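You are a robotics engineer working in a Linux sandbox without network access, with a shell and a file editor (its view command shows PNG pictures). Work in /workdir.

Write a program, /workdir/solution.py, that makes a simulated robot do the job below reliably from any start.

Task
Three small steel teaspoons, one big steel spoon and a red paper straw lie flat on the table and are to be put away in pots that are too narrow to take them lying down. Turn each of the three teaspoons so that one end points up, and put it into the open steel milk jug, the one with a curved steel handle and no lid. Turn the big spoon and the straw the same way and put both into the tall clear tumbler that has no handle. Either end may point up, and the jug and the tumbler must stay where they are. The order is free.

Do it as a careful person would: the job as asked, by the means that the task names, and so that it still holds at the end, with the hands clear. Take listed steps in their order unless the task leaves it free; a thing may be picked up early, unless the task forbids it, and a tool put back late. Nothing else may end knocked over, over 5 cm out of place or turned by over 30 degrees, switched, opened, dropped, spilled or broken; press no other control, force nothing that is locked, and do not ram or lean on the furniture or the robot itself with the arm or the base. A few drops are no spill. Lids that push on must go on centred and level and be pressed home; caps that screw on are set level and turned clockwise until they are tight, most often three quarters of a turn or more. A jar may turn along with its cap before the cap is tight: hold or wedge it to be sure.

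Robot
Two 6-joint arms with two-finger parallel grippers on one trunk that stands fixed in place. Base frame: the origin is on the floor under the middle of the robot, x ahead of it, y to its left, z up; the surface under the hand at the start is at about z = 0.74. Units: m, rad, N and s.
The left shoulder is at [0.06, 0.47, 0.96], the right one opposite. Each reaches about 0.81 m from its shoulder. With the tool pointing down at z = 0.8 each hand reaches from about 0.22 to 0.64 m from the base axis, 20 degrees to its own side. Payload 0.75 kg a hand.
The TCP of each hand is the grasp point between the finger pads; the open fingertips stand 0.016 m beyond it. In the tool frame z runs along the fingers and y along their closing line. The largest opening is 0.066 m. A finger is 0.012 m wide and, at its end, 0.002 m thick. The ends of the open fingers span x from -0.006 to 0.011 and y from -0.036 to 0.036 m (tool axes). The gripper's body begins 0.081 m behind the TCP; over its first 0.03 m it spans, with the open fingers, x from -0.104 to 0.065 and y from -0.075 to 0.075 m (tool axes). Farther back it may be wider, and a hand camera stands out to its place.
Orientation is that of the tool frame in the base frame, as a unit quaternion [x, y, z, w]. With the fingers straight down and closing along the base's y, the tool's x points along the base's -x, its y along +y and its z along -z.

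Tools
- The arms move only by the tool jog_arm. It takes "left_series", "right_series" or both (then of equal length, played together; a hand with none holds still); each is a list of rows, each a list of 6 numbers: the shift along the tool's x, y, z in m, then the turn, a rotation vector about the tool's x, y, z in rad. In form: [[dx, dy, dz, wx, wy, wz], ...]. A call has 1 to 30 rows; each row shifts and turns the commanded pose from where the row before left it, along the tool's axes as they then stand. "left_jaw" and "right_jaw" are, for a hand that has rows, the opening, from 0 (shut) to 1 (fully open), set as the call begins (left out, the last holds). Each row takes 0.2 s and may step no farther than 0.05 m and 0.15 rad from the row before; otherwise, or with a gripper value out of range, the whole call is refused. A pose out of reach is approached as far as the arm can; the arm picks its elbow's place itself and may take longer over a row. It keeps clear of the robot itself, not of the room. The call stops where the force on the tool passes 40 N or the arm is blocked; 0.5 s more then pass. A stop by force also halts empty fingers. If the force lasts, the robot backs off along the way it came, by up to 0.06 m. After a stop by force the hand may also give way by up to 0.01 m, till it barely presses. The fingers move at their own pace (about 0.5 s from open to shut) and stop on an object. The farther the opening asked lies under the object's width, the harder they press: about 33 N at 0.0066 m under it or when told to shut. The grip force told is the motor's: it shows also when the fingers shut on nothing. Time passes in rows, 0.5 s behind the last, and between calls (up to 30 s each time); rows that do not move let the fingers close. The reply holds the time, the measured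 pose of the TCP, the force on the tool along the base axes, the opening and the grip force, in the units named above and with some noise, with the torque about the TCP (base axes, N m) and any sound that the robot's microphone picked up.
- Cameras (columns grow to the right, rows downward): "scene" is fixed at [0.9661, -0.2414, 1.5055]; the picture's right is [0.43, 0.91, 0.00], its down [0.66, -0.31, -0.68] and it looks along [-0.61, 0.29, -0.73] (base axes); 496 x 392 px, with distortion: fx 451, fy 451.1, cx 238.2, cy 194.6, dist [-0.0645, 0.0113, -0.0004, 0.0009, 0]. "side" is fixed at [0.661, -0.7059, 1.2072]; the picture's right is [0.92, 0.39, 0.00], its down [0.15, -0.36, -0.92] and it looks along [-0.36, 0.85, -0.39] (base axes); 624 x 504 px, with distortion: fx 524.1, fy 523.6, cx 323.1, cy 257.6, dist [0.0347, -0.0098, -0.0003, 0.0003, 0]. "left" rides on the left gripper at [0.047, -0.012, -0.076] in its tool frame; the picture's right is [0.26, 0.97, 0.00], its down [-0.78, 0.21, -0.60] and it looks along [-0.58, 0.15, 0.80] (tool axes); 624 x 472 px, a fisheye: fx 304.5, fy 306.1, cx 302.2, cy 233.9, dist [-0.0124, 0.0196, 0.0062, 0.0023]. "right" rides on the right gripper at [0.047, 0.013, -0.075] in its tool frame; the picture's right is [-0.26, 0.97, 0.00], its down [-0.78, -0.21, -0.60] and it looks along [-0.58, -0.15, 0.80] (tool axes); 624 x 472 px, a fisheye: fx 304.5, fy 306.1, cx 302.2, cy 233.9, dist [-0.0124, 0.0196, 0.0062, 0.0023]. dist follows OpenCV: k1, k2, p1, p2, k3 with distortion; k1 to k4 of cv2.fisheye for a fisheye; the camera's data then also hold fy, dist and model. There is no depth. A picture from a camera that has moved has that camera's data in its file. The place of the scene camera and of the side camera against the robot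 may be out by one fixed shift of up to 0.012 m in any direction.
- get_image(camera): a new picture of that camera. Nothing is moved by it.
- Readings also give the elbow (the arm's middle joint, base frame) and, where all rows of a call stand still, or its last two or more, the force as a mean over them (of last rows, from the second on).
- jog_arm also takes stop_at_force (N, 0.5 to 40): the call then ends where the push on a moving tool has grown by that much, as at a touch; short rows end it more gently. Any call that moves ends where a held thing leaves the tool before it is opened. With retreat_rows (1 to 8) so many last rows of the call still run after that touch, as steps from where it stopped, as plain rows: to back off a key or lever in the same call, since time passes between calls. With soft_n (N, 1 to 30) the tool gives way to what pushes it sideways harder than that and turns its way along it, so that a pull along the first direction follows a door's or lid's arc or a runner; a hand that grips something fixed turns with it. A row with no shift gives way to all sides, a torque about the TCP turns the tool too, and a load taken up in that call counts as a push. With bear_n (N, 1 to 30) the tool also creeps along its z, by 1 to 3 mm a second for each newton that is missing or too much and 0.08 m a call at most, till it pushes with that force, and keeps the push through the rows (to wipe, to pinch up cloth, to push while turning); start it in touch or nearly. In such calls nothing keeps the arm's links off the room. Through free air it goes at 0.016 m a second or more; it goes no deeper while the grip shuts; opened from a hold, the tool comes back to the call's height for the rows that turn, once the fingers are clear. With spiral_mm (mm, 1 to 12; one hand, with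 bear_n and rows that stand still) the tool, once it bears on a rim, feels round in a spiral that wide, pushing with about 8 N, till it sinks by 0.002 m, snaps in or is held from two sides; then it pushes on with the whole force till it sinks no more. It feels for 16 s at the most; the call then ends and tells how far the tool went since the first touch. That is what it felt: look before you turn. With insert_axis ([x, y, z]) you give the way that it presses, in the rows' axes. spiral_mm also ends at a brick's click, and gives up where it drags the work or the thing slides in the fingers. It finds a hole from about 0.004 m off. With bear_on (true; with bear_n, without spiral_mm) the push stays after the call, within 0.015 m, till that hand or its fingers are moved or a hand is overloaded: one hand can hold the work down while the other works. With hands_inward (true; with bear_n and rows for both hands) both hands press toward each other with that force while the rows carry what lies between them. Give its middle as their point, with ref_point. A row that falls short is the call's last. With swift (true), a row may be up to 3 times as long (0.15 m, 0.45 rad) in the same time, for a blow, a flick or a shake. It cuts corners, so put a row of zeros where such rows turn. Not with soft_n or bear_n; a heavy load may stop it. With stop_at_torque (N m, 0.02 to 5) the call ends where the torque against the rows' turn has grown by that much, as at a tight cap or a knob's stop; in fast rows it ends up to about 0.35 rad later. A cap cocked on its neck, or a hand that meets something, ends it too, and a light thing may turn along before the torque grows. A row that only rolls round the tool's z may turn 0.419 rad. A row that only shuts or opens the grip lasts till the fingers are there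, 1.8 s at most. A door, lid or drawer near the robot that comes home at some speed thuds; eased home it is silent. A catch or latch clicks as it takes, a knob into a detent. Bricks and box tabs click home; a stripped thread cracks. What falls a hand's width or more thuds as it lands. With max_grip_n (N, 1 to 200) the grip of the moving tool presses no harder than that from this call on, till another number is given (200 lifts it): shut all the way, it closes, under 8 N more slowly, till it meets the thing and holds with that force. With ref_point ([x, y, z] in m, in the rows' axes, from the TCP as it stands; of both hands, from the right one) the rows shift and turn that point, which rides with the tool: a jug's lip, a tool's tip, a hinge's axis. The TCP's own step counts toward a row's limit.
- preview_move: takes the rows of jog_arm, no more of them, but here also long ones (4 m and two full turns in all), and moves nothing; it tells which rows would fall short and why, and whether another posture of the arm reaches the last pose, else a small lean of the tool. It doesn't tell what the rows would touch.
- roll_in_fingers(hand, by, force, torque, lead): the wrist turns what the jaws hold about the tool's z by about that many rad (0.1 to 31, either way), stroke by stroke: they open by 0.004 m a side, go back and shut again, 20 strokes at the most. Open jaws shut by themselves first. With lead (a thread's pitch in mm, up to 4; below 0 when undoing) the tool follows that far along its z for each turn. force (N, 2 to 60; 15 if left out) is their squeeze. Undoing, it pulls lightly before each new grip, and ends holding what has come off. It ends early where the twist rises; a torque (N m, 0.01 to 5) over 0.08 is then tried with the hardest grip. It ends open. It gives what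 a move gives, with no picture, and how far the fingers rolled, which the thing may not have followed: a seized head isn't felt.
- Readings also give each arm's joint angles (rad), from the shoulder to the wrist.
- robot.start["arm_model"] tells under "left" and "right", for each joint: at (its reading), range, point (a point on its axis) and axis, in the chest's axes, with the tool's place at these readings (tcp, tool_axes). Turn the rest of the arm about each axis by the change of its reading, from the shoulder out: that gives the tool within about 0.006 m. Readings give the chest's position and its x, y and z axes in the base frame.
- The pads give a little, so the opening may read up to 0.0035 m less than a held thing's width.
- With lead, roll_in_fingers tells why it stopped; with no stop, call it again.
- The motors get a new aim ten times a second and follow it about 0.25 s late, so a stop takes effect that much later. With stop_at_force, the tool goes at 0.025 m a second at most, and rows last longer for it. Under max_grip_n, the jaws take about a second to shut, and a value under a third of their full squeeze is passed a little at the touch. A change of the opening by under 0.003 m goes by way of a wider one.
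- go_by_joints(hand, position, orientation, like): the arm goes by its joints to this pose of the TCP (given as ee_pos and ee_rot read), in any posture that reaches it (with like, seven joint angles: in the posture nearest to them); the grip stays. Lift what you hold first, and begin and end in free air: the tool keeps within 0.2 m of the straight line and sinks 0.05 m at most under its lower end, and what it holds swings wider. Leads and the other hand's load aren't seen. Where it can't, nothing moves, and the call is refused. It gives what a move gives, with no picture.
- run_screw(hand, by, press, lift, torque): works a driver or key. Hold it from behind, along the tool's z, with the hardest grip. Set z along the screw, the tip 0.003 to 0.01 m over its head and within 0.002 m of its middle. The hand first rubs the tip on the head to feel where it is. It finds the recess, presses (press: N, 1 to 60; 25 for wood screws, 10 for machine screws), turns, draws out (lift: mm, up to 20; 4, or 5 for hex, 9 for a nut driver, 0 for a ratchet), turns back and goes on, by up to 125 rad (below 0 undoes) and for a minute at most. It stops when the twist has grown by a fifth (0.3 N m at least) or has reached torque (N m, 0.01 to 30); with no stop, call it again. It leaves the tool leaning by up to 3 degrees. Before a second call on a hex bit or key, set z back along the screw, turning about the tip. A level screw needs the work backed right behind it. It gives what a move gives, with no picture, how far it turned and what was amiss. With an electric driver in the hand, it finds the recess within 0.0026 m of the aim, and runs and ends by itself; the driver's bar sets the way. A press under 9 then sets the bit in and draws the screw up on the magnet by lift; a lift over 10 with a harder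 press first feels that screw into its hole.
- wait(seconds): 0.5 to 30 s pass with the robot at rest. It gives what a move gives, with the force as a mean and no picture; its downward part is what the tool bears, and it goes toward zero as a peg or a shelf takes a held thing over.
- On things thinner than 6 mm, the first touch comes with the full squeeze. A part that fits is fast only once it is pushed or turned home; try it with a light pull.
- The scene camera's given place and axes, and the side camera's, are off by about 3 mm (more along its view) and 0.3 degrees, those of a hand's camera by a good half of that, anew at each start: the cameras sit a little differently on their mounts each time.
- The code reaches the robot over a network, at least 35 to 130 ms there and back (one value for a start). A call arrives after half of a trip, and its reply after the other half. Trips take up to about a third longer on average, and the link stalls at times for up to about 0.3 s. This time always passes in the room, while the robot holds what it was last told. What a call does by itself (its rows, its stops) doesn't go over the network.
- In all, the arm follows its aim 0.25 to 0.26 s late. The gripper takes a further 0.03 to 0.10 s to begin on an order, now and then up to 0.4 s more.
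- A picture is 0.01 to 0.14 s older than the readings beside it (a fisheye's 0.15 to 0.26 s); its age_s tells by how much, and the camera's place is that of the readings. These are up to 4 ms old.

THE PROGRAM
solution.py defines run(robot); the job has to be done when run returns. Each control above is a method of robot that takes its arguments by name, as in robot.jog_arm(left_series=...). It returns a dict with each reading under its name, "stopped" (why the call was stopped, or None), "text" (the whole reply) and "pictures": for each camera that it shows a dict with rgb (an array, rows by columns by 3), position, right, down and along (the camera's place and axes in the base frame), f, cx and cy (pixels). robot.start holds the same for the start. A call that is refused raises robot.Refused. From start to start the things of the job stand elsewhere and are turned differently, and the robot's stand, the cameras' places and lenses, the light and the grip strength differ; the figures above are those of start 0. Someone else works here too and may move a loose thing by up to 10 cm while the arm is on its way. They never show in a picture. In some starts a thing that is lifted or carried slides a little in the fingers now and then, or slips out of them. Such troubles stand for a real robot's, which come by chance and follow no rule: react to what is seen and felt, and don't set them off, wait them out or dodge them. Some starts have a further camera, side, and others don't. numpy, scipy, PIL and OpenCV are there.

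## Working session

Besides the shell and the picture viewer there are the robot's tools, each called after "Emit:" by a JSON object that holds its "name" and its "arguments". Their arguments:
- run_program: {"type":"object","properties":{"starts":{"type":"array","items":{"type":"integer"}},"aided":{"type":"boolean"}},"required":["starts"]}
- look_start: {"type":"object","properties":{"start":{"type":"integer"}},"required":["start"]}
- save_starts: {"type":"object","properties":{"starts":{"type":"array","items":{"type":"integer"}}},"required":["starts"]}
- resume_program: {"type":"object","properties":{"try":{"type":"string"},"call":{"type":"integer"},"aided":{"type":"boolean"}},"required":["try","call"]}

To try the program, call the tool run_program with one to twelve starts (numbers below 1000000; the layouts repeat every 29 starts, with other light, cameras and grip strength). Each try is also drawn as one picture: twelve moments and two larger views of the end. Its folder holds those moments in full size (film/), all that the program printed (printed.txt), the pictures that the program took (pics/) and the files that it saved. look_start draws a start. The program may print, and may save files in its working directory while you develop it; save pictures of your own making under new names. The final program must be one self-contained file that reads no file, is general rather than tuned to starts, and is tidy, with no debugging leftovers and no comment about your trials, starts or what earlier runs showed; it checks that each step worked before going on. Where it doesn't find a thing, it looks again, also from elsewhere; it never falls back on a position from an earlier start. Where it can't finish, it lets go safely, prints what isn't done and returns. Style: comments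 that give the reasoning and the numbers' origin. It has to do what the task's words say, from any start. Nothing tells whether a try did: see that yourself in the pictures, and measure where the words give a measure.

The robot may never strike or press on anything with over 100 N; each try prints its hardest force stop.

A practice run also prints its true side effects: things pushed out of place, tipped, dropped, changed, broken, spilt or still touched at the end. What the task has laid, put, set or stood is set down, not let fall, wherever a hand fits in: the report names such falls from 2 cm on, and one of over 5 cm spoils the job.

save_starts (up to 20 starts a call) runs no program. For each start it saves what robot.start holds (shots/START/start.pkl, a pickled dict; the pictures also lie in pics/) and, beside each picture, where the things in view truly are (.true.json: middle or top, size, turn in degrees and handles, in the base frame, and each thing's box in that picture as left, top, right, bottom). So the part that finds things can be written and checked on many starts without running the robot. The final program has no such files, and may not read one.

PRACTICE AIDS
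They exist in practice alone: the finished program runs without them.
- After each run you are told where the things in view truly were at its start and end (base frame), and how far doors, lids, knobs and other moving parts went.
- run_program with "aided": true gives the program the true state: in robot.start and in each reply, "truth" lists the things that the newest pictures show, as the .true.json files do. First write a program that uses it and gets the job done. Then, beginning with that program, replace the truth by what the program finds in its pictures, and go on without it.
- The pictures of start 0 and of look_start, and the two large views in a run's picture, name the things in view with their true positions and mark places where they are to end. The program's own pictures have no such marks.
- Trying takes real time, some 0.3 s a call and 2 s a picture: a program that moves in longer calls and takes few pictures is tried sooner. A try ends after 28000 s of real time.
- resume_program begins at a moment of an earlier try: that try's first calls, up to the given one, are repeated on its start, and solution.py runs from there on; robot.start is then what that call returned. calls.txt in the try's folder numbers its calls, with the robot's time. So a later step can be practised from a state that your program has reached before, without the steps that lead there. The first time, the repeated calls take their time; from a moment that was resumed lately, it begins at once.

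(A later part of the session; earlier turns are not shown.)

Emit:
{"name": "run_program", "arguments": {"starts": [1,5,6,7,10,11,13,16,21,22,25,27], "aided": true}}

```text
start 1: the program ran to its end; ended at 47 s after 33 calls; force stops 0; side effects: none; picture: runs/005_start1/film.png
truly, at the start (base frame, m): teaspoon middle [0.37, -0.04, 0.747], turned 0.0 degrees; steel milk jug middle [0.528, 0.03, 0.795], turned 0.0 degrees; teaspoon middle [0.34, 0.03, 0.747], turned -178.0 degrees; teaspoon middle [0.306, 0.133, 0.747], turned 144.0 degrees; dessert spoon middle [0.289, -0.192, 0.749], turned -2.0 degrees; tall tumbler middle [0.48, -0.161, 0.798], turned -173.0 degrees; paper straw middle [0.32, -0.254, 0.743], turned 12.0 degrees; frother switch middle [0.525, -0.41, 0.769], slid to 0.0 (shut 0.0, open 0.008); battery milk frother middle [0.525, -0.399, 0.753], turned -90.0 degrees; espresso cup middle [0.68, -0.27, 0.768], turned -120.0 degrees; frother whisk middle [0.525, -0.53, 0.753], turned to -0.0 degrees (shut 0.0, open 360.0)
truly, at the end (base frame, m): teaspoon middle [0.37, -0.04, 0.747], turned 0.0 degrees; steel milk jug middle [0.528, 0.03, 0.795], turned 0.0 degrees; teaspoon middle [0.34, 0.03, 0.747], turned -178.0 degrees; teaspoon middle [0.306, 0.133, 0.747], turned 144.0 degrees; dessert spoon middle [0.289, -0.192, 0.749], turned -2.0 degrees; tall tumbler middle [0.48, -0.161, 0.798], turned -173.0 degrees; paper straw middle [0.32, -0.254, 0.743], turned 12.0 degrees; frother switch middle [0.525, -0.41, 0.769], slid to 0.0 (shut 0.0, open 0.008); battery milk frother middle [0.525, -0.399, 0.753], turned -90.0 degrees; frother whisk middle [0.525, -0.53, 0.753], turned to -0.0 degrees (shut 0.0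, open 360.0)
truly, parts that move: frother switch slides from 0 (shut) to 8 (open) mm: 0 at the start, 0 to 0 on the way, 0 at the end; frother whisk turns from 0 (shut) to 360 (open) degrees: -0 at the start, -0 to -0 on the way, -0 at the end; moka pot lid turns from 0 (shut) to 112 (open) degrees: -0 at the start, -0 to -0 on the way, -0 at the end
right [ 24. -17. 112.   4.  94.  24.] [-1.3  0.2  5.7] [ 0.1 -1.7  0.2  0.1 -0.6 -0.2]
left [58. 19. 72.  5. 97. 33.] [ 0.3 -0.7  7. ] [ 0.1 -0.7 -0.4 -0.2 -0.   0.3]
left [44. 19. 68. -3. 83. 19.] [-2.9  1.5  9.7] [ 0.1 -1.5  0.6  0.1 -0.3  0.1]
left [ 32.  33.  47.   4.  80. -13.] [-1.   1.  11.8] [-0.2 -1.2  0.1  0.4 -0.2 -0.1]
left [ 20.  13.  93.  15.  69. -75.] [-0.5 -0.7  5.8] [-0.1 -1.   0.4  0.6 -0.4 -0.2]
left [ 48.   8. 108. -66.  38. -91.] [-1.8 -0.7  8.6] [ 0.2 -1.  -0.2  0.6  0.2 -0.2]
left [ 45.   9. 102. -11.  68.  89.] [ 1.4 -2.3 10.6] [-0.1 -1.3 -0.4  0.4 -0.1 -0.2]
left [ 24. -17. 112.   4.  94.  24.] [-2.7  1.   6.9] [-0.4 -2.   0.3  0.6 -0.3 -0.4]
right [58. 19. 72.  5. 97. 33.] [-1.   0.6  7.9] [ 0.3 -1.1 -0.1 -0.4 -0.3  0.5]
right [44. 19. 68. -3. 83. 19.] [-0.7  0.3  9.1] [ 0.3 -0.7 -0.6 -0.6  0.3  0.2]
right [ 32.  33.  47.   4.  80. -13.] [ 0.2  0.4 11.6] [ 0.  -0.6 -1.   0.   0.3 -0.1]
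right [ 20.  13.  93.  15.  69. -75.] [ 1.3 -1.1  7.1] [-0.2 -1.   0.2  0.1 -0.5 -0.3]
right [ 48.   8. 108. -66.  38. -91.] [ 0.5 -0.4  8.4] [-0.  -0.8 -0.2 -0.   0.1 -0.2]
right [ 45.   9. 102. -11.  68.  89.] [2.8 1.5 7.7] [-0.  -0.8 -0.5 -0.2 -0.   0.3]
right [ 24. -17. 112.   4.  94.  24.] [-2.3  0.3  6.2] [ 0.2 -1.8  0.2  0.1 -0.5  0.1]
cpu 0.4

start 5: the program ran to its end; ended at 47 s after 33 calls; force stops 0; side effects: none; picture: runs/005_start5/film.png
truly, at the start (base frame, m): teaspoon middle [0.299, 0.014, 0.747], turned 168.0 degrees; steel milk jug middle [0.558, 0.036, 0.796], turned 0.0 degrees; teaspoon middle [0.259, 0.098, 0.747], turned 0.0 degrees; teaspoon middle [0.237, 0.192, 0.747], turned -38.0 degrees; dessert spoon middle [0.274, -0.089, 0.749], turned -154.0 degrees; tall tumbler middle [0.503, -0.07, 0.798], turned 162.0 degrees; paper straw middle [0.29, -0.232, 0.743], turned 24.0 degrees; frother switch middle [0.475, -0.36, 0.769], slid to 0.0 (shut 0.0, open 0.008); battery milk frother middle [0.475, -0.349, 0.753], turned -90.0 degrees; espresso cup middle [0.63, -0.22, 0.768], turned -120.0 degrees
truly, at the end (base frame, m): teaspoon middle [0.299, 0.014, 0.747], turned 168.0 degrees; steel milk jug middle [0.558, 0.036, 0.796], turned 0.0 degrees; teaspoon middle [0.259, 0.098, 0.747], turned 0.0 degrees; teaspoon middle [0.237, 0.192, 0.747], turned -38.0 degrees; dessert spoon middle [0.274, -0.089, 0.749], turned -154.0 degrees; tall tumbler middle [0.503, -0.07, 0.798], turned 162.0 degrees; paper straw middle [0.29, -0.232, 0.743], turned 24.0 degrees; frother switch middle [0.475, -0.36, 0.769], slid to 0.0 (shut 0.0, open 0.008); battery milk frother middle [0.475, -0.349, 0.753], turned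 -90.0 degrees; frother whisk middle [0.475, -0.48, 0.753], turned to -0.0 degrees (shut 0.0, open 360.0)
truly, parts that move: frother switch slides from 0 (shut) to 8 (open) mm: 0 at the start, 0 to 0 on the way, 0 at the end; frother whisk turns from 0 (shut) to 360 (open) degrees: -0 at the start, -0 to -0 on the way, -0 at the end; moka pot lid turns from 0 (shut) to 112 (open) degrees: -0 at the start, -0 to -0 on the way, -0 at the end; hot plate dial turns from -170 (shut) to 0 (open) degrees: -170 at the start, -170 to -170 on the way, -170 at the end
right [ 24. -17. 112.   4.  94.  24.] [0.  0.3 6.6] [-0.3 -1.4 -0.2  0.4 -0.3 -0.5]
left [58. 19. 72.  5. 97. 33.] [ 0.  -0.8  8.6] [ 0.1 -1.1 -0.2 -0.1 -0.4  0. ]
left [44. 19. 68. -3. 83. 19.] [0.  0.9 9.5] [-0.  -0.9 -0.3 -0.1  0.1  0. ]
left [ 32.  33.  47.   4.  80. -13.] [-1.2 -0.1 10.9] [ 0.  -1.2  0.2  0.2 -0.4 -0. ]
left [ 20.  13.  93.  15.  69. -75.] [-0.6 -2.1  5.7] [ 0.1 -0.9  0.3  0.6 -0.4 -0.5]
left [ 48.   8. 108. -66.  38. -91.] [0.5 0.5 9.3] [-0.2 -1.  -0.3  0.8 -0.3 -0.8]
left [ 45.   9. 102. -11.  68.  89.] [ 2.5 -2.5  8.3] [-0.  -0.8 -0.6  0.1 -0.  -0.1]
left [ 24. -17. 112.   4.  94.  24.] [-1.1  0.3  5.1] [-0.5 -1.7  0.4  0.6 -0.7 -0.5]
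right [58. 19. 72.  5. 97. 33.] [0.5 0.2 7.3] [-0.1 -0.7 -0.4  0.   0.1  0.1]
right [44. 19. 68. -3. 83. 19.] [-0.9  2.   9.4] [ 0.3 -0.5 -0.9 -0.2  0.5  0.1]
right [ 32.  33.  47.   4.  80. -13.] [ 0.3  0.3 10. ] [-0.1 -0.5 -0.9  0.3  0.3 -0.1]
right [ 20.  13.  93.  15.  69. -75.] [1.  2.4 6.1] [-0.1 -0.6 -0.2  0.9 -0.2 -0.5]
right [ 48.   8. 108. -66.  38. -91.] [-1.3 -0.4  8. ] [ 0.  -1.1  0.2  0.  -0.3  0. ]
right [ 45.   9. 102. -11.  68.  89.] [2.1 1.8 7.6] [-0.2 -0.8 -0.5  0.3 -0.  -0.2]
right [ 24. -17. 112.   4.  94.  24.] [-0.7  1.2  6.5] [-0.1 -1.5 -0.1  0.5 -0.5 -0.3]
cpu 0.5

start 6: the program ran to its end; ended at 46 s after 33 calls; force stops 0; side effects: none; picture: runs/005_start6/film.png
truly, at the start (base frame, m): teaspoon middle [0.37, 0.01, 0.747], turned 0.0 degrees; steel milk jug middle [0.568, 0.064, 0.795], turned -2.0 degrees; teaspoon middle [0.385, 0.107, 0.747], turned -15.0 degrees; teaspoon middle [0.404, 0.324, 0.747], turned -95.0 degrees; dessert spoon middle [0.413, -0.083, 0.749], turned 4.0 degrees; tall tumbler middle [0.614, -0.053, 0.798], turned 136.0 degrees; paper straw middle [0.374, -0.209, 0.743], turned -152.0 degrees; battery milk frother middle [0.525, -0.349, 0.753], turned -90.0 degrees
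truly, at the end (base frame, m): teaspoon middle [0.37, 0.01, 0.747], turned 0.0 degrees; steel milk jug middle [0.568, 0.064, 0.795], turned -2.0 degrees; teaspoon middle [0.385, 0.107, 0.747], turned -15.0 degrees; teaspoon middle [0.404, 0.324, 0.747], turned -95.0 degrees; dessert spoon middle [0.413, -0.083, 0.749], turned 4.0 degrees; tall tumbler middle [0.614, -0.053, 0.798], turned 136.0 degrees; paper straw middle [0.374, -0.209, 0.743], turned -152.0 degrees; frother switch middle [0.525, -0.36, 0.769], slid to 0.0 (shut 0.0, open 0.008); battery milk frother middle [0.525, -0.349, 0.753], turned -90.0 degrees; frother whisk middle [0.525, -0.48, 0.753], turned to -0.0 degrees (shut 0.0, open 360.0)
truly, parts that move: frother whisk turns from 0 (shut) to 360 (open) degrees: -0 at the start, -0 to -0 on the way, -0 at the end; moka pot lid turns from 0 (shut) to 112 (open) degrees: -0 at the start, -0 to -0 on the way, -0 at the end; frother switch slides from 0 (shut) to 8 (open) mm: 0 at the start, 0 to 0 on the way, 0 at the end
right [ 24. -17. 112.   4.  94.  24.] [-1.3 -0.2  7.9] [-0.4 -1.7 -0.2  0.6 -0.1 -0.3]
left [58. 19. 72.  5. 97. 33.] [-1.3 -0.4  8.1] [ 0.  -1.1  0.   0.3 -0.3  0. ]
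left [44. 19. 68. -3. 83. 19.] [-1.2 -0.6  9.8] [ 0.1 -0.7 -0.6  0.2  0.4 -0.3]
left [ 32.  33.  47.   4.  80. -13.] [-2.   0.5 10.4] [-0.2 -1.2  0.4  0.7 -0.2 -0.1]
left [ 20.  13.  93.  15.  69. -75.] [ 0.2 -1.   6.7] [-0.2 -0.8  0.   0.9 -0.  -0.3]
left [ 48.   8. 108. -66.  38. -91.] [-0.9  0.9  7.8] [-0.2 -1.1  0.1  0.6 -0.3 -0.1]
left [ 45.   9. 102. -11.  68.  89.] [ 0.2 -2.7  8.9] [ 0.  -1.  -0.4  0.5  0.1 -0.1]
left [ 24. -17. 112.   4.  94.  24.] [-1.  -0.4  4.9] [-0.5 -1.5  0.2  0.8 -0.6 -0.5]
right [58. 19. 72.  5. 97. 33.] [0.8 0.6 9.1] [-0.1 -1.  -0.4  0.  -0.2  0.2]
right [44. 19. 68. -3. 83. 19.] [0.8 0.3 9.6] [-0.  -0.6 -0.8  0.   0.2 -0.3]
right [ 32.  33.  47.   4.  80. -13.] [ 0.4 -2.1 11.4] [-0.4 -1.2  0.2  0.6 -0.4 -0.2]
right [ 20.  13.  93.  15.  69. -75.] [ 2.  -1.1  6.7] [-0.6 -0.8  0.1  1.  -0.3 -1.1]
right [ 48.   8. 108. -66.  38. -91.] [ 0.1 -1.5 10.3] [-0.3 -1.3  0.1  0.2 -0.3 -0.2]
right [ 45.   9. 102. -11.  68.  89.] [1.7 2.2 8.8] [-0.1 -0.9 -0.6  0.2  0.1  0. ]
right [ 24. -17. 112.   4.  94.  24.] [-1.4  1.3  6.6] [-0.1 -1.8  0.1  0.6 -0.6  0. ]
cpu 0.4

start 7: the program ran to its end; ended at 47 s after 33 calls; force stops 0; side effects: none; picture: runs/005_start7/film.png
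truly, at the start (base frame, m): teaspoon middle [0.33, -0.028, 0.747], turned -53.0 degrees; steel milk jug middle [0.527, -0.017, 0.795], turned -89.0 degrees; teaspoon middle [0.392, 0.077, 0.747], turned 169.0 degrees; teaspoon middle [0.342, 0.173, 0.747], turned 30.0 degrees; dessert spoon middle [0.311, -0.14, 0.749], turned 9.0 degrees; tall tumbler middle [0.601, -0.134, 0.798], turned 95.0 degrees; paper straw middle [0.48, -0.26, 0.743], turned -173.0 degrees; frother switch middle [0.525, -0.41, 0.769], slid to 0.0 (shut 0.0, open 0.008); battery milk frother middle [0.525, -0.399, 0.753], turned -90.0 degrees; espresso cup middle [0.68, -0.27, 0.768], turned -120.0 degrees
truly, at the end (base frame, m): teaspoon middle [0.33, -0.028, 0.747], turned -53.0 degrees; steel milk jug middle [0.527, -0.017, 0.795], turned -89.0 degrees; teaspoon middle [0.392, 0.077, 0.747], turned 169.0 degrees; teaspoon middle [0.342, 0.173, 0.747], turned 30.0 degrees; dessert spoon middle [0.311, -0.14, 0.749], turned 9.0 degrees; tall tumbler middle [0.601, -0.134, 0.798], turned 95.0 degrees; paper straw middle [0.48, -0.26, 0.743], turned -173.0 degrees; frother switch middle [0.525, -0.41, 0.769], slid to 0.0 (shut 0.0, open 0.008); battery milk frother middle [0.525, -0.399, 0.753], turned -90.0 degrees; frother whisk middle [0.525, -0.53, 0.753], turned to -0.0 degrees (shut 0.0, open 360.0)
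truly, parts that move: frother switch slides from 0 (shut) to 8 (open) mm: 0 at the start, 0 to 0 on the way, 0 at the end; frother whisk turns from 0 (shut) to 360 (open) degrees: -0 at the start, -0 to -0 on the way, -0 at the end; moka pot lid turns from 0 (shut) to 112 (open) degrees: -0 at the start, -0 to -0 on the way, -0 at the end
right [ 24. -17. 112.   4.  94.  24.] [-2.1  0.6  6.7] [-0.  -1.4 -0.2  0.4  0.2 -0.4]
left [58. 19. 72.  5. 97. 33.] [-0.4  0.7  6.8] [-0.1 -1.   0.1  0.1 -0.1 -0.3]
left [44. 19. 68. -3. 83. 19.] [-0.3  1.7 14.9] [-0.3 -1.4 -0.6  0.5  0.3 -0.3]
left [ 32.  33.  47.   4.  80. -13.] [-0.5 -0.2 10. ] [-0.2 -0.6 -0.6  0.6  0.3 -0.2]
left [ 20.  13.  93.  15.  69. -75.] [ 1.  -1.2  7. ] [-0.3 -0.4 -0.6  1.   0.5 -0.8]
left [ 48.   8. 108. -66.  38. -91.] [-1.1  0.5  8.3] [-0.2 -1.2  0.2  0.4 -0.6  0.1]
left [ 45.   9. 102. -11.  68.  89.] [ 2.  -2.1  7.9] [-0.3 -0.9 -0.4  0.7 -0.2 -0.4]
left [ 24. -17. 112.   4.  94.  24.] [-1.9 -0.1  6.2] [-0.5 -1.7  0.2  0.8 -0.4 -0.6]
right [58. 19. 72.  5. 97. 33.] [0.2 0.1 9.5] [ 0.1 -0.8 -0.7 -0.1  0.4  0.3]
right [44. 19. 68. -3. 83. 19.] [ 1.3  0.7 10.1] [ 0.1 -0.5 -1.1 -0.3  0.3 -0.1]
right [ 32.  33.  47.   4.  80. -13.] [-0.5 -0.8  9.3] [-0.1 -0.9  0.   0.2 -0.2  0.1]
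right [ 20.  13.  93.  15.  69. -75.] [1.  1.9 5.1] [ 0.2 -0.5 -0.2  0.1 -0.3  0.1]
right [ 48.   8. 108. -66.  38. -91.] [-0.8  0.1  7. ] [ 0.  -0.8 -0.2  0.6  0.1 -0.3]
right [ 45.   9. 102. -11.  68.  89.] [1.4 2.5 8.1] [ 0.1 -0.9 -0.4  0.1 -0.1 -0.2]
right [ 24. -17. 112.   4.  94.  24.] [-2.1  1.1  5.5] [ 0.1 -1.6  0.2  0.4 -0.5 -0.2]
cpu 0.5

start 10: the program ran to its end; ended at 48 s after 33 calls; force stops 0; side effects: none; picture: runs/005_start10/film.png
truly, at the start (base frame, m): teaspoon middle [0.37, -0.021, 0.747], turned -9.0 degrees; steel milk jug middle [0.52, -0.016, 0.795], turned 2.0 degrees; teaspoon middle [0.399, 0.08, 0.747], turned 12.0 degrees; teaspoon middle [0.388, 0.222, 0.747], turned 97.0 degrees; dessert spoon middle [0.342, -0.11, 0.749], turned 162.0 degrees; tall tumbler middle [0.661, -0.055, 0.798], turned -36.0 degrees; paper straw middle [0.476, -0.302, 0.743], turned 93.0 degrees; frother switch middle [0.525, -0.41, 0.769], slid to 0.0 (shut 0.0, open 0.008); battery milk frother middle [0.525, -0.399, 0.753], turned -90.0 degrees; espresso cup middle [0.68, -0.27, 0.768], turned -120.0 degrees; frother whisk middle [0.525, -0.53, 0.753], turned to -0.0 degrees (shut 0.0, open 360.0)
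truly, at the end (base frame, m): teaspoon middle [0.37, -0.021, 0.747], turned -9.0 degrees; steel milk jug middle [0.52, -0.016, 0.795], turned 2.0 degrees; teaspoon middle [0.399, 0.08, 0.747], turned 12.0 degrees; teaspoon middle [0.388, 0.222, 0.747], turned 97.0 degrees; dessert spoon middle [0.342, -0.11, 0.749], turned 162.0 degrees; tall tumbler middle [0.661, -0.055, 0.798], turned -36.0 degrees; paper straw middle [0.476, -0.302, 0.743], turned 93.0 degrees; frother switch middle [0.525, -0.41, 0.769], slid to 0.0 (shut 0.0, open 0.008); battery milk frother middle [0.525, -0.399, 0.753], turned -90.0 degrees; frother whisk middle [0.525, -0.53, 0.753], turned to -0.0 degrees (shut 0.0, open 360.0)
truly, parts that move: frother switch slides from 0 (shut) to 8 (open) mm: 0 at the start, 0 to 0 on the way, 0 at the end; frother whisk turns from 0 (shut) to 360 (open) degrees: -0 at the start, -0 to -0 on the way, -0 at the end; moka pot lid turns from 0 (shut) to 112 (open) degrees: -0 at the start, -0 to -0 on the way, -0 at the end
right [ 24. -17. 112.   4.  94.  24.] [-0.2  1.   7.1] [ 0.1 -1.3 -0.3  0.2 -0.2 -0.3]
left [58. 19. 72.  5. 97. 33.] [-1.1 -1.4  7. ] [ 0.2 -0.8 -0.2  0.  -0.3  0.2]
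left [44. 19. 68. -3. 83. 19.] [-0.2  2.2 11.8] [-0.2 -1.3 -0.2  0.1  0.1 -0.1]
left [ 32.  33.  47.   4.  80. -13.] [0.6 1.  9.6] [-0.4 -0.6 -0.5  0.8  0.1 -0.3]
left [ 20.  13.  93.  15.  69. -75.] [-0.3 -0.9  6.1] [-0.2 -0.8  0.2  0.9 -0.2 -0.6]
left [ 48.   8. 108. -66.  38. -91.] [-0.7 -0.3  8.2] [-0.  -0.9 -0.3  1.2 -0.  -0.9]
left [ 45.   9. 102. -11.  68.  89.] [ 0.3 -1.4  7. ] [-0.2 -1.  -0.1  0.6 -0.2 -0.4]
left [ 24. -17. 112.   4.  94.  24.] [-2.9  1.   5.5] [-0.4 -1.8  0.4  0.6 -0.4 -0.5]
right [58. 19. 72.  5. 97. 33.] [-1.6  1.3  8.1] [ 0.3 -0.8 -0.5 -0.1  0.1  0.6]
right [44. 19. 68. -3. 83. 19.] [-0.5  0.2  8.5] [ 0.2 -0.8 -0.3 -0.3  0.1  0.1]
right [ 32.  33.  47.   4.  80. -13.] [-0.8  0.   8.7] [ 0.  -0.8 -0.   0.1 -0.2 -0. ]
right [ 20.  13.  93.  15.  69. -75.] [1.8 1.  8.5] [-0.1 -0.8 -0.4  0.4 -0.  -0.1]
right [ 48.   8. 108. -66.  38. -91.] [-0.4  1.6  9.6] [ 0.3 -0.8 -0.3 -0.1  0.3  0. ]
right [ 45.   9. 102. -11.  68.  89.] [1.2 2.9 7.2] [ 0.2 -0.6 -0.6 -0.1  0.2  0.2]
right [ 24. -17. 112.   4.  94.  24.] [-1.6  1.3  6.1] [ 0.2 -1.6  0.1  0.3 -0.5  0.1]
cpu 0.4

start 11: the program ran to its end; ended at 46 s after 33 calls; force stops 0; side effects: none; picture: runs/005_start11/film.png
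truly, at the start (base frame, m): teaspoon middle [0.329, 0.012, 0.747], turned -2.0 degrees; steel milk jug middle [0.478, 0.08, 0.795], turned 0.0 degrees; teaspoon middle [0.301, 0.08, 0.747], turned 13.0 degrees; teaspoon middle [0.339, 0.213, 0.747], turned -44.0 degrees; dessert spoon middle [0.242, -0.101, 0.749], turned 14.0 degrees; tall tumbler middle [0.488, -0.054, 0.798], turned -156.0 degrees; paper straw middle [0.334, -0.272, 0.743], turned -29.0 degrees
truly, at the end (base frame, m): teaspoon middle [0.329, 0.012, 0.747], turned -2.0 degrees; steel milk jug middle [0.478, 0.08, 0.795], turned 0.0 degrees; teaspoon middle [0.301, 0.08, 0.747], turned 13.0 degrees; teaspoon middle [0.339, 0.213, 0.747], turned -44.0 degrees; dessert spoon middle [0.242, -0.101, 0.749], turned 14.0 degrees; tall tumbler middle [0.488, -0.054, 0.798], turned -156.0 degrees; paper straw middle [0.334, -0.272, 0.743], turned -29.0 degrees; frother switch middle [0.475, -0.36, 0.769], slid to 0.0 (shut 0.0, open 0.008); battery milk frother middle [0.475, -0.349, 0.753], turned -90.0 degrees; frother whisk middle [0.475, -0.48, 0.753], turned to -0.0 degrees (shut 0.0, open 360.0)
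truly, parts that move: frother switch slides from 0 (shut) to 8 (open) mm: 0 at the start, 0 to 0 on the way, 0 at the end; frother whisk turns from 0 (shut) to 360 (open) degrees: -0 at the start, -0 to -0 on the way, -0 at the end; moka pot lid turns from 0 (shut) to 112 (open) degrees: -0 at the start, -0 to -0 on the way, -0 at the end; hot plate dial turns from -170 (shut) to 0 (open) degrees: -170 at the start, -170 to -170 on the way, -170 at the end
right [ 24. -17. 112.   4.  94.  24.] [-1.9  2.7  6.8] [ 0.1 -1.6 -0.1  0.8 -0.4 -0.3]
left [58. 19. 72.  5. 97. 33.] [-1.5 -0.1  7.8] [ 0.2 -1.1  0.  -0.1 -0.2  0.3]
left [44. 19. 68. -3. 83. 19.] [-0.5 -0.2  9.8] [-0.1 -0.8 -0.6  0.2  0.3 -0.1]
left [ 32.  33.  47.   4.  80. -13.] [ 0.2 -0.6  8.2] [-0.2 -0.5 -0.5  0.6  0.  -0.3]
left [ 20.  13.  93.  15.  69. -75.] [ 1.4 -1.4  8. ] [-0.1 -0.5 -0.7  0.5  0.5 -0.1]
left [ 48.   8. 108. -66.  38. -91.] [-2.2  0.8  9.4] [-0.  -1.5  0.4  0.3 -0.4  0. ]
left [ 45.   9. 102. -11.  68.  89.] [ 0.5 -2.   7.6] [-0.1 -0.9 -0.4  0.5  0.1  0.2]
left [ 24. -17. 112.   4.  94.  24.] [-1.3 -0.4  6. ] [-0.5 -1.5  0.   0.8 -0.3 -0.8]
right [58. 19. 72.  5. 97. 33.] [ 1.7 -0.3  9. ] [-0.3 -0.8 -0.6  0.2  0.2  0. ]
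right [44. 19. 68. -3. 83. 19.] [0.7 0.  6.3] [-0.1 -0.5 -0.4  0.1 -0.  -0.3]
right [ 32.  33.  47.   4.  80. -13.] [-0.8 -0.3  8.2] [-0.2 -0.9  0.2  0.5 -0.3 -0. ]
right [ 20.  13.  93.  15.  69. -75.] [0.7 1.5 7.3] [-0.2 -0.8 -0.1  0.9 -0.  -0.3]
right [ 48.   8. 108. -66.  38. -91.] [-1.3 -0.5  6.7] [-0.  -1.   0.1  0.4 -0.2 -0.1]
right [ 45.   9. 102. -11.  68.  89.] [2.4 2.4 7.9] [-0.2 -0.8 -0.6  0.4 -0.1 -0.3]
right [ 24. -17. 112.   4.  94.  24.] [-1.5 -1.9  4.6] [-0.9 -1.6  0.4  0.7 -0.4 -1. ]
cpu 0.5

start 13: the program ran to its end; ended at 46 s after 33 calls; force stops 0; side effects: none; picture: runs/005_start13/film.png
truly, at the start (base frame, m): teaspoon middle [0.389, 0.016, 0.747], turned 97.0 degrees; steel milk jug middle [0.501, 0.115, 0.795], turned 170.0 degrees; teaspoon middle [0.272, 0.131, 0.747], turned -79.0 degrees; teaspoon middle [0.365, 0.303, 0.747], turned 119.0 degrees; dessert spoon middle [0.323, -0.116, 0.749], turned -177.0 degrees; tall tumbler middle [0.503, -0.06, 0.798], turned -77.0 degrees; paper straw middle [0.337, -0.274, 0.743], turned 83.0 degrees
truly, at the end (base frame, m): teaspoon middle [0.389, 0.016, 0.747], turned 97.0 degrees; steel milk jug middle [0.501, 0.115, 0.795], turned 170.0 degrees; teaspoon middle [0.272, 0.131, 0.747], turned -79.0 degrees; teaspoon middle [0.365, 0.303, 0.747], turned 119.0 degrees; dessert spoon middle [0.323, -0.116, 0.749], turned -177.0 degrees; tall tumbler middle [0.503, -0.06, 0.798], turned -77.0 degrees; paper straw middle [0.337, -0.274, 0.743], turned 83.0 degrees; frother switch middle [0.525, -0.36, 0.769], slid to 0.0 (shut 0.0, open 0.008); battery milk frother middle [0.525, -0.349, 0.753], turned -90.0 degrees; frother whisk middle [0.525,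 -0.48, 0.753], turned to -0.0 degrees (shut 0.0, open 360.0)
truly, parts that move: frother switch slides from 0 (shut) to 8 (open) mm: 0 at the start, 0 to 0 on the way, 0 at the end; frother whisk turns from 0 (shut) to 360 (open) degrees: -0 at the start, -0 to -0 on the way, -0 at the end; moka pot lid turns from 0 (shut) to 112 (open) degrees: -0 at the start, -0 to -0 on the way, -0 at the end
right [ 24. -17. 112.   4.  94.  24.] [-1.5 -0.3  5.5] [-0.4 -1.7  0.3  0.6 -0.6 -1. ]
left [58. 19. 72.  5. 97. 33.] [ 0.3 -0.3 10.6] [ 0.  -1.  -0.6 -0.1  0.2 -0.1]
left [44. 19. 68. -3. 83. 19.] [ 0.7  0.2 10.3] [-0.1 -0.8 -0.7  0.1  0.2 -0.5]
left [ 32.  33.  47.   4.  80. -13.] [-1.5  0.4 11.2] [-0.  -1.  -0.3  0.2  0.2 -0. ]
left [ 20.  13.  93.  15.  69. -75.] [ 2.2 -2.4  6.5] [-0.1 -0.5 -0.4  0.7 -0.2 -0.4]
left [ 48.   8. 108. -66.  38. -91.] [-1.9 -1.1  6.9] [ 0.2 -0.8 -0.   0.3  0.1 -0.1]
left [ 45.   9. 102. -11.  68.  89.] [ 1.6 -2.2  8.5] [-0.1 -0.9 -0.5  0.3 -0.  -0. ]
left [ 24. -17. 112.   4.  94.  24.] [-2.2  1.   6.5] [-0.4 -1.8  0.2  0.4 -0.2 -0.4]
right [58. 19. 72.  5. 97. 33.] [ 0.3 -0.7 11.7] [-0.2 -1.  -0.8  0.2  0.6  0. ]
right [44. 19. 68. -3. 83. 19.] [ 2.8 -0.9 10.6] [-0.4 -0.7 -0.8  0.3 -0.1 -0.9]
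right [ 32.  33.  47.   4.  80. -13.] [-1.3 -1.9 11. ] [-0.4 -1.  -0.2  0.8  0.3 -0.2]
right [ 19.  13.  93.  15.  69. -75.] [1.6 0.3 6.2] [-0.5 -0.6 -0.2  1.1 -0.  -0.9]
right [ 48.   8. 108. -66.  38. -91.] [-0.1 -0.2  8.5] [-0.1 -1.  -0.   0.3 -0.3 -0. ]
right [ 45.   9. 102. -11.  68.  89.] [1.9 1.5 8.4] [-0.3 -0.9 -0.5  0.5  0.1 -0.3]
right [ 24. -17. 112.   4.  94.  24.] [-0.6 -1.9  4.2] [-1.1 -1.7  0.5  0.8 -0.8 -1.1]
cpu 0.5

start 16: the program ran to its end; ended at 46 s after 33 calls; force stops 0; side effects: none; picture: runs/005_start16/film.png
truly, at the start (base frame, m): teaspoon middle [0.349, -0.045, 0.747], turned -2.0 degrees; steel milk jug middle [0.561, 0.083, 0.796], turned 102.0 degrees; teaspoon middle [0.311, 0.065, 0.747], turned 1.0 degrees; teaspoon middle [0.248, 0.211, 0.747], turned -72.0 degrees; dessert spoon middle [0.325, -0.134, 0.749], turned -161.0 degrees; tall tumbler middle [0.56, -0.108, 0.798], turned -123.0 degrees; paper straw middle [0.356, -0.266, 0.743], turned 164.0 degrees; frother switch middle [0.475, -0.41, 0.769], slid to 0.0 (shut 0.0, open 0.008); battery milk frother middle [0.475, -0.399, 0.753], turned -90.0 degrees; coffee funnel basket middle [0.692, 0.254, 0.8], turned -33.0 degrees
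truly, at the end (base frame, m): teaspoon middle [0.349, -0.045, 0.747], turned -2.0 degrees; steel milk jug middle [0.561, 0.083, 0.796], turned 102.0 degrees; teaspoon middle [0.311, 0.065, 0.747], turned 1.0 degrees; teaspoon middle [0.248, 0.211, 0.747], turned -72.0 degrees; dessert spoon middle [0.325, -0.134, 0.749], turned -161.0 degrees; tall tumbler middle [0.56, -0.108, 0.798], turned -123.0 degrees; paper straw middle [0.356, -0.266, 0.743], turned 164.0 degrees; frother switch middle [0.475, -0.41, 0.769], slid to 0.0 (shut 0.0, open 0.008); battery milk frother middle [0.475, -0.399, 0.753], turned -90.0 degrees; frother whisk middle [0.475, -0.53, 0.753], turned to -0.0 degrees (shut 0.0, open 360.0)
truly, parts that move: frother switch slides from 0 (shut) to 8 (open) mm: 0 at the start, 0 to 0 on the way, 0 at the end; frother whisk turns from 0 (shut) to 360 (open) degrees: -0 at the start, -0 to -0 on the way, -0 at the end; moka pot lid turns from 0 (shut) to 112 (open) degrees: -0 at the start, -0 to -0 on the way, -0 at the end; hot plate dial turns from -170 (shut) to 0 (open) degrees: -170 at the start, -170 to -170 on the way, -170 at the end
right [ 24. -17. 112.   4.  94.  24.] [-0.1  3.6  8.4] [ 0.3 -1.1 -0.8  0.6  0.   0.1]
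left [58. 19. 72.  5. 97. 33.] [ 1.  -0.2  8.4] [-0.2 -0.7 -0.7  0.1  0.3 -0.3]
left [44. 19. 68. -3. 83. 19.] [-0.5  2.3 12.7] [-0.2 -1.2 -0.5  0.1  0.5 -0.5]
left [ 32.  33.  47.   4.  80. -13.] [-1.1  0.6 11. ] [-0.1 -0.9 -0.3  0.3  0.2  0.1]
left [ 20.  13.  93.  15.  69. -75.] [ 3.  -0.3  8.8] [-0.5 -0.7 -0.5  1.   0.1 -0.9]
left [ 48.   8. 108. -66.  38. -91.] [0.6 0.7 9.3] [-0.3 -1.1  0.1 -0.2 -0.6  0.2]
left [ 45.   9. 102. -11.  68.  89.] [ 1.9 -2.7  9.6] [-0.1 -1.  -0.6  0.3  0.  -0.2]
left [ 24. -17. 112.   4.  94.  24.] [-1.3  0.4  7.4] [-0.6 -1.8 -0.   0.7 -0.3 -0.5]
right [58. 19. 72.  5. 97. 33.] [ 1.5 -0.6  9.5] [-0.3 -0.8 -0.7  0.2  0.4  0.2]
right [44. 19. 68. -3. 83. 19.] [ 1.1 -0.5  1.4] [-0.2 -0.1 -0.1  0.2 -0.1 -0.4]
right [ 32.  33.  47.   4.  80. -13.] [ 1.1 -3.3 10.2] [-0.4 -0.7 -0.6  0.2  0.4 -0.1]
right [ 20.  13.  93.  15.  69. -75.] [2.  1.6 6.9] [-0.1 -0.4 -0.7  0.4  0.3 -0. ]
right [ 48.   8. 108. -66.  38. -91.] [-1.4  1.1  8.8] [ 0.2 -0.9 -0.2  0.2  0.2  0.2]
right [ 45.   9. 102. -11.  68.  89.] [2.  0.2 6.1] [-0.3 -0.8 -0.2  0.2 -0.2 -0.3]
right [ 24. -17. 112.   4.  94.  24.] [-2.1 -0.2  7.6] [-0.1 -1.8 -0.1  0.3 -0.1 -0.4]
cpu 0.5

start 21: the program ran to its end; ended at 46 s after 33 calls; force stops 0; side effects: none; picture: runs/005_start21/film.png
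truly, at the start (base frame, m): teaspoon middle [0.299, 0.063, 0.747], turned -15.0 degrees; steel milk jug middle [0.549, 0.116, 0.796], turned -105.0 degrees; teaspoon middle [0.334, 0.187, 0.747], turned 54.0 degrees; teaspoon middle [0.324, 0.312, 0.747], turned 10.0 degrees; dessert spoon middle [0.284, -0.008, 0.749], turned -4.0 degrees; tall tumbler middle [0.522, -0.028, 0.798], turned 172.0 degrees; paper straw middle [0.389, -0.209, 0.743], turned -113.0 degrees; jar lid middle [0.681, 0.458, 0.863], turned 8.0 degrees; coffee funnel basket middle [0.692, 0.354, 0.8], turned -33.0 degrees; battery milk frother middle [0.475, -0.299, 0.753], turned -90.0 degrees; wooden grounds cup middle [0.687, 0.351, 0.778], turned -70.0 degrees
truly, at the end (base frame, m): teaspoon middle [0.299, 0.063, 0.747], turned -15.0 degrees; steel milk jug middle [0.549, 0.116, 0.796], turned -105.0 degrees; teaspoon middle [0.334, 0.187, 0.747], turned 54.0 degrees; teaspoon middle [0.324, 0.312, 0.747], turned 10.0 degrees; dessert spoon middle [0.284, -0.008, 0.749], turned -4.0 degrees; tall tumbler middle [0.522, -0.028, 0.798], turned 172.0 degrees; paper straw middle [0.389, -0.209, 0.743], turned -113.0 degrees; frother switch middle [0.475, -0.31, 0.769], slid to 0.0 (shut 0.0, open 0.008); frother whisk middle [0.475, -0.43, 0.753], turned to -0.0 degrees (shut 0.0, open 360.0); battery milk frother middle [0.475, -0.299, 0.753], turned -90.0 degrees
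truly, parts that move: moka pot lid turns from 0 (shut) to 112 (open) degrees: -0 at the start, -0 to -0 on the way, -0 at the end; frother switch slides from 0 (shut) to 8 (open) mm: 0 at the start, 0 to 0 on the way, 0 at the end; frother whisk turns from 0 (shut) to 360 (open) degrees: -0 at the start, -0 to -0 on the way, -0 at the end; hot plate dial turns from -170 (shut) to 0 (open) degrees: -170 at the start, -170 to -170 on the way, -170 at the end
right [ 24. -17. 112.   4.  94.  24.] [-2.  -0.2  6.3] [-0.6 -1.8  0.2  0.9 -0.4 -0.9]
left [58. 19. 72.  5. 97. 33.] [-0.6 -0.4  8.5] [ 0.2 -0.8 -0.5 -0.3  0.3  0.1]
left [44. 19. 68. -3. 83. 19.] [ 0.  -0.9 10.7] [ 0.2 -0.7 -0.8 -0.3  0.3 -0.1]
left [ 32.  33.  47.   4.  80. -13.] [-1.1 -0.4 11.4] [ 0.1 -0.7 -0.7 -0.1  0.4  0.1]
left [ 20.  13.  93.  15.  69. -75.] [ 1.1 -0.5  8.4] [-0.1 -0.9 -0.2  0.2 -0.1 -0.2]
left [ 48.   8. 108. -66.  38. -91.] [ 0.5 -0.7  6.8] [ 0.  -0.6 -0.2 -0.2 -0.  -0.1]
left [ 45.   9. 102. -11.  68.  89.] [ 1.  -1.5  7.5] [ 0.1 -0.9 -0.3 -0.   0.   0.2]
left [ 24. -17. 112.   4.  94.  24.] [-3.5 -0.4  7.7] [ 0.1 -2.   0.1  0.4 -0.1 -0.1]
right [58. 19. 72.  5. 97. 33.] [ 0.8 -0.9 11.1] [-0.4 -1.2 -0.4  0.4  0.2 -0.3]
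right [44. 19. 68. -3. 83. 19.] [0.1 0.1 7.3] [-0.2 -0.8 -0.1  0.5 -0.3 -0.6]
right [ 32.  33.  47.   4.  80. -13.] [ 0.1 -0.3 11.9] [-0.3 -0.7 -0.7  0.7  0.2 -0.1]
right [ 20.  13.  93.  15.  69. -75.] [-0.8  2.1  5.3] [-0.1 -0.8  0.4  1.  -0.4 -0.5]
right [ 48.   8. 108. -66.  38. -91.] [-1.1 -0.1  6.1] [-0.1 -1.   0.2  0.4 -0.6  0. ]
right [ 45.   9. 102. -11.  68.  89.] [1.2 1.7 8.6] [-0.2 -1.  -0.4  0.5  0.  -0.4]
right [ 24. -17. 112.   4.  94.  24.] [-2.8 -2.1  6.9] [-0.9 -2.1  0.4  0.8 -0.3 -1.1]
cpu 0.5

start 22: the program ran to its end; ended at 45 s after 33 calls; force stops 0; side effects: none; picture: runs/005_start22/film.png
truly, at the start (base frame, m): teaspoon middle [0.401, 0.028, 0.747], turned 176.0 degrees; steel milk jug middle [0.576, 0.04, 0.795], turned -22.0 degrees; teaspoon middle [0.407, 0.125, 0.747], turned 162.0 degrees; teaspoon middle [0.421, 0.257, 0.747], turned -102.0 degrees; dessert spoon middle [0.347, -0.109, 0.749], turned -15.0 degrees; tall tumbler middle [0.508, -0.105, 0.798], turned 102.0 degrees; paper straw middle [0.314, -0.269, 0.743], turned 121.0 degrees
truly, at the end (base frame, m): teaspoon middle [0.401, 0.028, 0.747], turned 176.0 degrees; steel milk jug middle [0.576, 0.04, 0.795], turned -22.0 degrees; teaspoon middle [0.407, 0.125, 0.747], turned 162.0 degrees; teaspoon middle [0.421, 0.257, 0.747], turned -102.0 degrees; dessert spoon middle [0.347, -0.109, 0.749], turned -15.0 degrees; tall tumbler middle [0.508, -0.105, 0.798], turned 102.0 degrees; paper straw middle [0.314, -0.269, 0.743], turned 121.0 degrees; frother switch middle [0.525, -0.36, 0.769], slid to 0.0 (shut 0.0, open 0.008); battery milk frother middle [0.525, -0.349, 0.753], turned -90.0 degrees; frother whisk middle [0.525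, -0.48, 0.753], turned to -0.0 degrees (shut 0.0, open 360.0)
truly, parts that move: frother switch slides from 0 (shut) to 8 (open) mm: 0 at the start, 0 to 0 on the way, 0 at the end; frother whisk turns from 0 (shut) to 360 (open) degrees: -0 at the start, -0 to -0 on the way, -0 at the end; moka pot lid turns from 0 (shut) to 112 (open) degrees: -0 at the start, -0 to -0 on the way, -0 at the end
right [ 24. -17. 112.   4.  94.  24.] [0.2 0.5 6.4] [-0.5 -1.3 -0.2  0.7 -0.4 -0.8]
left [58. 19. 72.  5. 97. 33.] [-0.  -0.7 10. ] [ 0.  -0.9 -0.6  0.   0.1  0. ]
left [44. 19. 68. -3. 83. 19.] [2.  0.  9.9] [-0.2 -0.7 -0.6  0.1 -0.2 -0.6]
left [ 32.  33.  47.   4.  80. -13.] [ 0.5  0.6 11.1] [-0.3 -0.6 -0.8  0.6  0.3 -0.2]
left [ 20.  13.  93.  15.  69. -75.] [ 1.  -1.4  5.9] [-0.2 -0.4 -0.5  0.8  0.4 -0.4]
left [ 48.   8. 108. -66.  38. -91.] [-0.1  0.4  7.4] [-0.1 -0.9 -0.1  0.5 -0.3 -0.2]
left [ 45.   9. 102. -11.  68.  89.] [ 1.6 -3.1  8.2] [ 0.1 -0.8 -0.6  0.2  0.1  0. ]
left [ 24. -17. 112.   4.  94.  24.] [-2.2  0.1  6.2] [-0.4 -1.7  0.2  0.7 -0.2 -0.6]
right [58. 19. 72.  5. 97. 33.] [-0.1  0.1 10.2] [-0.1 -1.2 -0.3  0.2 -0.1  0.1]
right [44. 19. 68. -3. 83. 19.] [ 0.5 -0.8 10.3] [-0.1 -0.6 -0.9  0.   0.7 -0.5]
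right [ 32.  33.  47.   4.  80. -13.] [ 0.6  0.6 11.8] [-0.2 -0.5 -1.1  0.5  0.4 -0. ]
right [ 20.  13.  93.  15.  69. -75.] [2.  1.8 5.8] [-0.1 -0.4 -0.4  0.6 -0.  -0.1]
right [ 48.   8. 108. -66.  38. -91.] [ 0.3 -0.4  6.2] [-0.2 -0.7 -0.2  0.4 -0.2 -0.3]
right [ 45.   9. 102. -11.  68.  89.] [2.3 1.1 8.3] [-0.3 -0.9 -0.5  0.4  0.  -0.3]
right [ 24. -17. 112.   4.  94.  24.] [0.4 0.6 5.5] [-0.5 -1.3 -0.1  0.7 -0.6 -0.7]
cpu 0.5

start 25: the program ran to its end; ended at 47 s after 33 calls; force stops 0; side effects: none; picture: runs/005_start25/film.png
truly, at the start (base frame, m): teaspoon middle [0.32, 0.07, 0.747], turned -24.0 degrees; steel milk jug middle [0.478, 0.13, 0.795], turned 0.0 degrees; teaspoon middle [0.323, 0.168, 0.747], turned 16.0 degrees; teaspoon middle [0.277, 0.328, 0.747], turned 130.0 degrees; dessert spoon middle [0.308, -0.085, 0.749], turned 35.0 degrees; tall tumbler middle [0.575, 0.01, 0.798], turned 127.0 degrees; paper straw middle [0.421, -0.15, 0.743], turned -95.0 degrees; frother switch middle [0.475, -0.31, 0.769], slid to 0.0 (shut 0.0, open 0.008); battery milk frother middle [0.475, -0.299, 0.753], turned -90.0 degrees
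truly, at the end (base frame, m): teaspoon middle [0.32, 0.07, 0.747], turned -24.0 degrees; steel milk jug middle [0.478, 0.13, 0.795], turned 0.0 degrees; teaspoon middle [0.323, 0.168, 0.747], turned 16.0 degrees; teaspoon middle [0.277, 0.328, 0.747], turned 130.0 degrees; dessert spoon middle [0.308, -0.085, 0.749], turned 35.0 degrees; tall tumbler middle [0.575, 0.01, 0.798], turned 127.0 degrees; paper straw middle [0.421, -0.15, 0.743], turned -95.0 degrees; frother switch middle [0.475, -0.31, 0.769], slid to 0.0 (shut 0.0, open 0.008); frother whisk middle [0.475, -0.43, 0.753], turned to -0.0 degrees (shut 0.0, open 360.0); battery milk frother middle [0.475, -0.299, 0.753], turned -90.0 degrees
truly, parts that move: frother switch slides from 0 (shut) to 8 (open) mm: 0 at the start, 0 to 0 on the way, 0 at the end; frother whisk turns from 0 (shut) to 360 (open) degrees: -0 at the start, -0 to -0 on the way, -0 at the end; moka pot lid turns from 0 (shut) to 112 (open) degrees: -0 at the start, -0 to -0 on the way, -0 at the end; hot plate dial turns from -170 (shut) to 0 (open) degrees: -170 at the start, -170 to -170 on the way, -170 at the end
right [ 24. -17. 112.   4.  94.  24.] [-2.3  0.4  6.7] [-0.5 -1.7  0.1  1.  -0.2 -0.8]
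left [58. 19. 72.  5. 97. 33.] [1.4 0.3 7.7] [-0.2 -0.9 -0.2  0.  -0.3 -0.1]
left [44. 19. 68. -3. 83. 19.] [-0.6  1.1  9.3] [-0.  -0.7 -0.6  0.   0.5 -0.2]
left [ 32.  33.  47.   4.  80. -13.] [-0.7  0.7 10.4] [ 0.  -0.6 -0.8 -0.1  0.6  0.1]
left [ 20.  13.  93.  15.  69. -75.] [0.1 1.6 5.8] [-0.5 -0.9  0.4  0.7 -0.2 -0.9]
left [ 48.   8. 108. -66.  38. -91.] [-1.3 -0.7  7. ] [ 0.1 -0.8 -0.2  0.4  0.1 -0.1]
left [ 45.   9. 102. -11.  68.  89.] [ 2.6 -2.5  7.2] [-0.1 -0.7 -0.5  0.1 -0.2 -0.1]
left [ 24. -17. 112.   4.  94.  24.] [-1.1 -0.3  5.7] [-0.2 -1.3 -0.   0.4 -0.2 -0.6]
right [58. 19. 72.  5. 97. 33.] [0.2 1.1 8.6] [-0.1 -1.  -0.3  0.3 -0.3  0.3]
right [44. 19. 68. -3. 83. 19.] [ 0.2 -0.6  7.7] [-0.2 -0.7 -0.3  0.4  0.  -0.6]
right [ 32.  33.  47.   4.  80. -13.] [ 0.7 -0.5  9.6] [-0.4 -0.6 -0.5  0.9 -0.  -0.1]
right [ 20.  13.  93.  15.  69. -75.] [1.  1.3 6.7] [-0.3 -0.6 -0.2  1.1 -0.  -0.8]
right [ 48.   8. 108. -66.  38. -91.] [-0.9 -1.6  7.3] [-0.3 -1.2  0.4  0.2 -0.6  0.1]
right [ 45.   9. 102. -11.  68.  89.] [0.7 1.8 8.9] [-0.1 -1.3 -0.1  0.4 -0.4 -0. ]
right [ 24. -17. 112.   4.  94.  24.] [-1.8  0.6  4.7] [-0.5 -1.6  0.4  1.  -0.6 -0.8]
cpu 0.4

start 27: the program ran to its end; ended at 45 s after 33 calls; force stops 0; side effects: none; picture: runs/005_start27/film.png
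truly, at the start (base frame, m): teaspoon middle [0.347, 0.019, 0.747], turned 148.0 degrees; steel milk jug middle [0.514, 0.054, 0.795], turned 27.0 degrees; teaspoon middle [0.31, 0.1, 0.747], turned 0.0 degrees; teaspoon middle [0.335, 0.24, 0.747], turned -78.0 degrees; dessert spoon middle [0.214, -0.115, 0.749], turned 73.0 degrees; tall tumbler middle [0.472, -0.103, 0.798], turned -118.0 degrees; paper straw middle [0.348, -0.289, 0.743], turned 101.0 degrees; frother switch middle [0.475, -0.36, 0.769], slid to 0.0 (shut 0.0, open 0.008); battery milk frother middle [0.475, -0.349, 0.753], turned -90.0 degrees; espresso cup middle [0.63, -0.22, 0.768], turned -120.0 degrees; frother whisk middle [0.475, -0.48, 0.753], turned to -0.0 degrees (shut 0.0, open 360.0)
truly, at the end (base frame, m): teaspoon middle [0.347, 0.019, 0.747], turned 148.0 degrees; steel milk jug middle [0.514, 0.054, 0.795], turned 27.0 degrees; teaspoon middle [0.31, 0.1, 0.747], turned 0.0 degrees; teaspoon middle [0.335, 0.24, 0.747], turned -78.0 degrees; dessert spoon middle [0.214, -0.115, 0.749], turned 73.0 degrees; tall tumbler middle [0.472, -0.103, 0.798], turned -118.0 degrees; paper straw middle [0.348, -0.289, 0.743], turned 101.0 degrees; frother switch middle [0.475, -0.36, 0.769], slid to 0.0 (shut 0.0, open 0.008); battery milk frother middle [0.475, -0.349, 0.753], turned -90.0 degrees; frother whisk middle [0.475, -0.48, 0.753], turned to -0.0 degrees (shut 0.0, open 360.0)
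truly, parts that move: frother switch slides from 0 (shut) to 8 (open) mm: 0 at the start, 0 to 0 on the way, 0 at the end; frother whisk turns from 0 (shut) to 360 (open) degrees: -0 at the start, -0 to -0 on the way, -0 at the end; moka pot lid turns from 0 (shut) to 112 (open) degrees: -0 at the start, -0 to -0 on the way, -0 at the end; hot plate dial turns from -170 (shut) to 0 (open) degrees: -170 at the start, -170 to -170 on the way, -170 at the end
right [ 24. -17. 112.   4.  94.  24.] [-0.9 -0.1  5.2] [-0.3 -1.6  0.2  0.5 -0.6 -0.9]
left [58. 19. 72.  5. 97. 33.] [ 0.5 -0.7  8.4] [ 0.  -1.  -0.3 -0.1 -0.3  0.2]
left [44. 19. 68. -3. 83. 19.] [0.8 3.2 8.7] [-0.3 -1.  -0.   0.   0.1 -0.5]
left [ 32.  33.  47.   4.  80. -13.] [-1.4  0.2 11.3] [ 0.  -1.1  0.1  0.2 -0.2 -0. ]
left [ 20.  13.  93.  15.  69. -75.] [ 1.7 -0.2  8.5] [-0.2 -1.  -0.2  0.5 -0.2 -0.3]
left [ 48.   8. 108. -66.  38. -91.] [-0.1  0.8  8.4] [-0.  -0.9 -0.1 -0.   0.1  0.2]
left [ 45.   9. 102. -11.  68.  89.] [ 1.9 -2.4  6.8] [-0.1 -0.8 -0.3  0.2 -0.3  0.1]
left [ 24. -17. 112.   4.  94.  24.] [-1.   0.2  6. ] [-0.4 -1.7  0.2  0.6 -0.6 -0.4]
right [58. 19. 72.  5. 97. 33.] [-1.1  2.1  8.4] [ 0.2 -0.7 -0.7  0.1  0.1  0.4]
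right [44. 19. 68. -3. 83. 19.] [0.2 1.5 9.6] [ 0.2 -0.5 -1.  -0.2  0.4 -0.1]
right [ 32.  33.  47.   4.  80. -13.] [-1.6 -1.6  9.4] [-0.1 -1.2  0.4  0.2 -0.2 -0.2]
right [ 20.  13.  93.  15.  69. -75.] [2.5 0.5 7.9] [-0.2 -0.6 -0.6  0.4  0.2 -0.5]
right [ 48.   8. 108. -66.  38. -91.] [-1.   0.4  8.4] [ 0.1 -0.9 -0.1 -0.   0.1  0.2]
right [ 45.   9. 102. -11.  68.  89.] [0.9 2.9 8.5] [ 0.1 -0.9 -0.5  0.2  0.1  0.1]
right [ 24. -17. 112.   4.  94.  24.] [-1.3  0.1  7.7] [-0.2 -1.6 -0.2  0.4 -0.1 -0.3]
cpu 0.5
```

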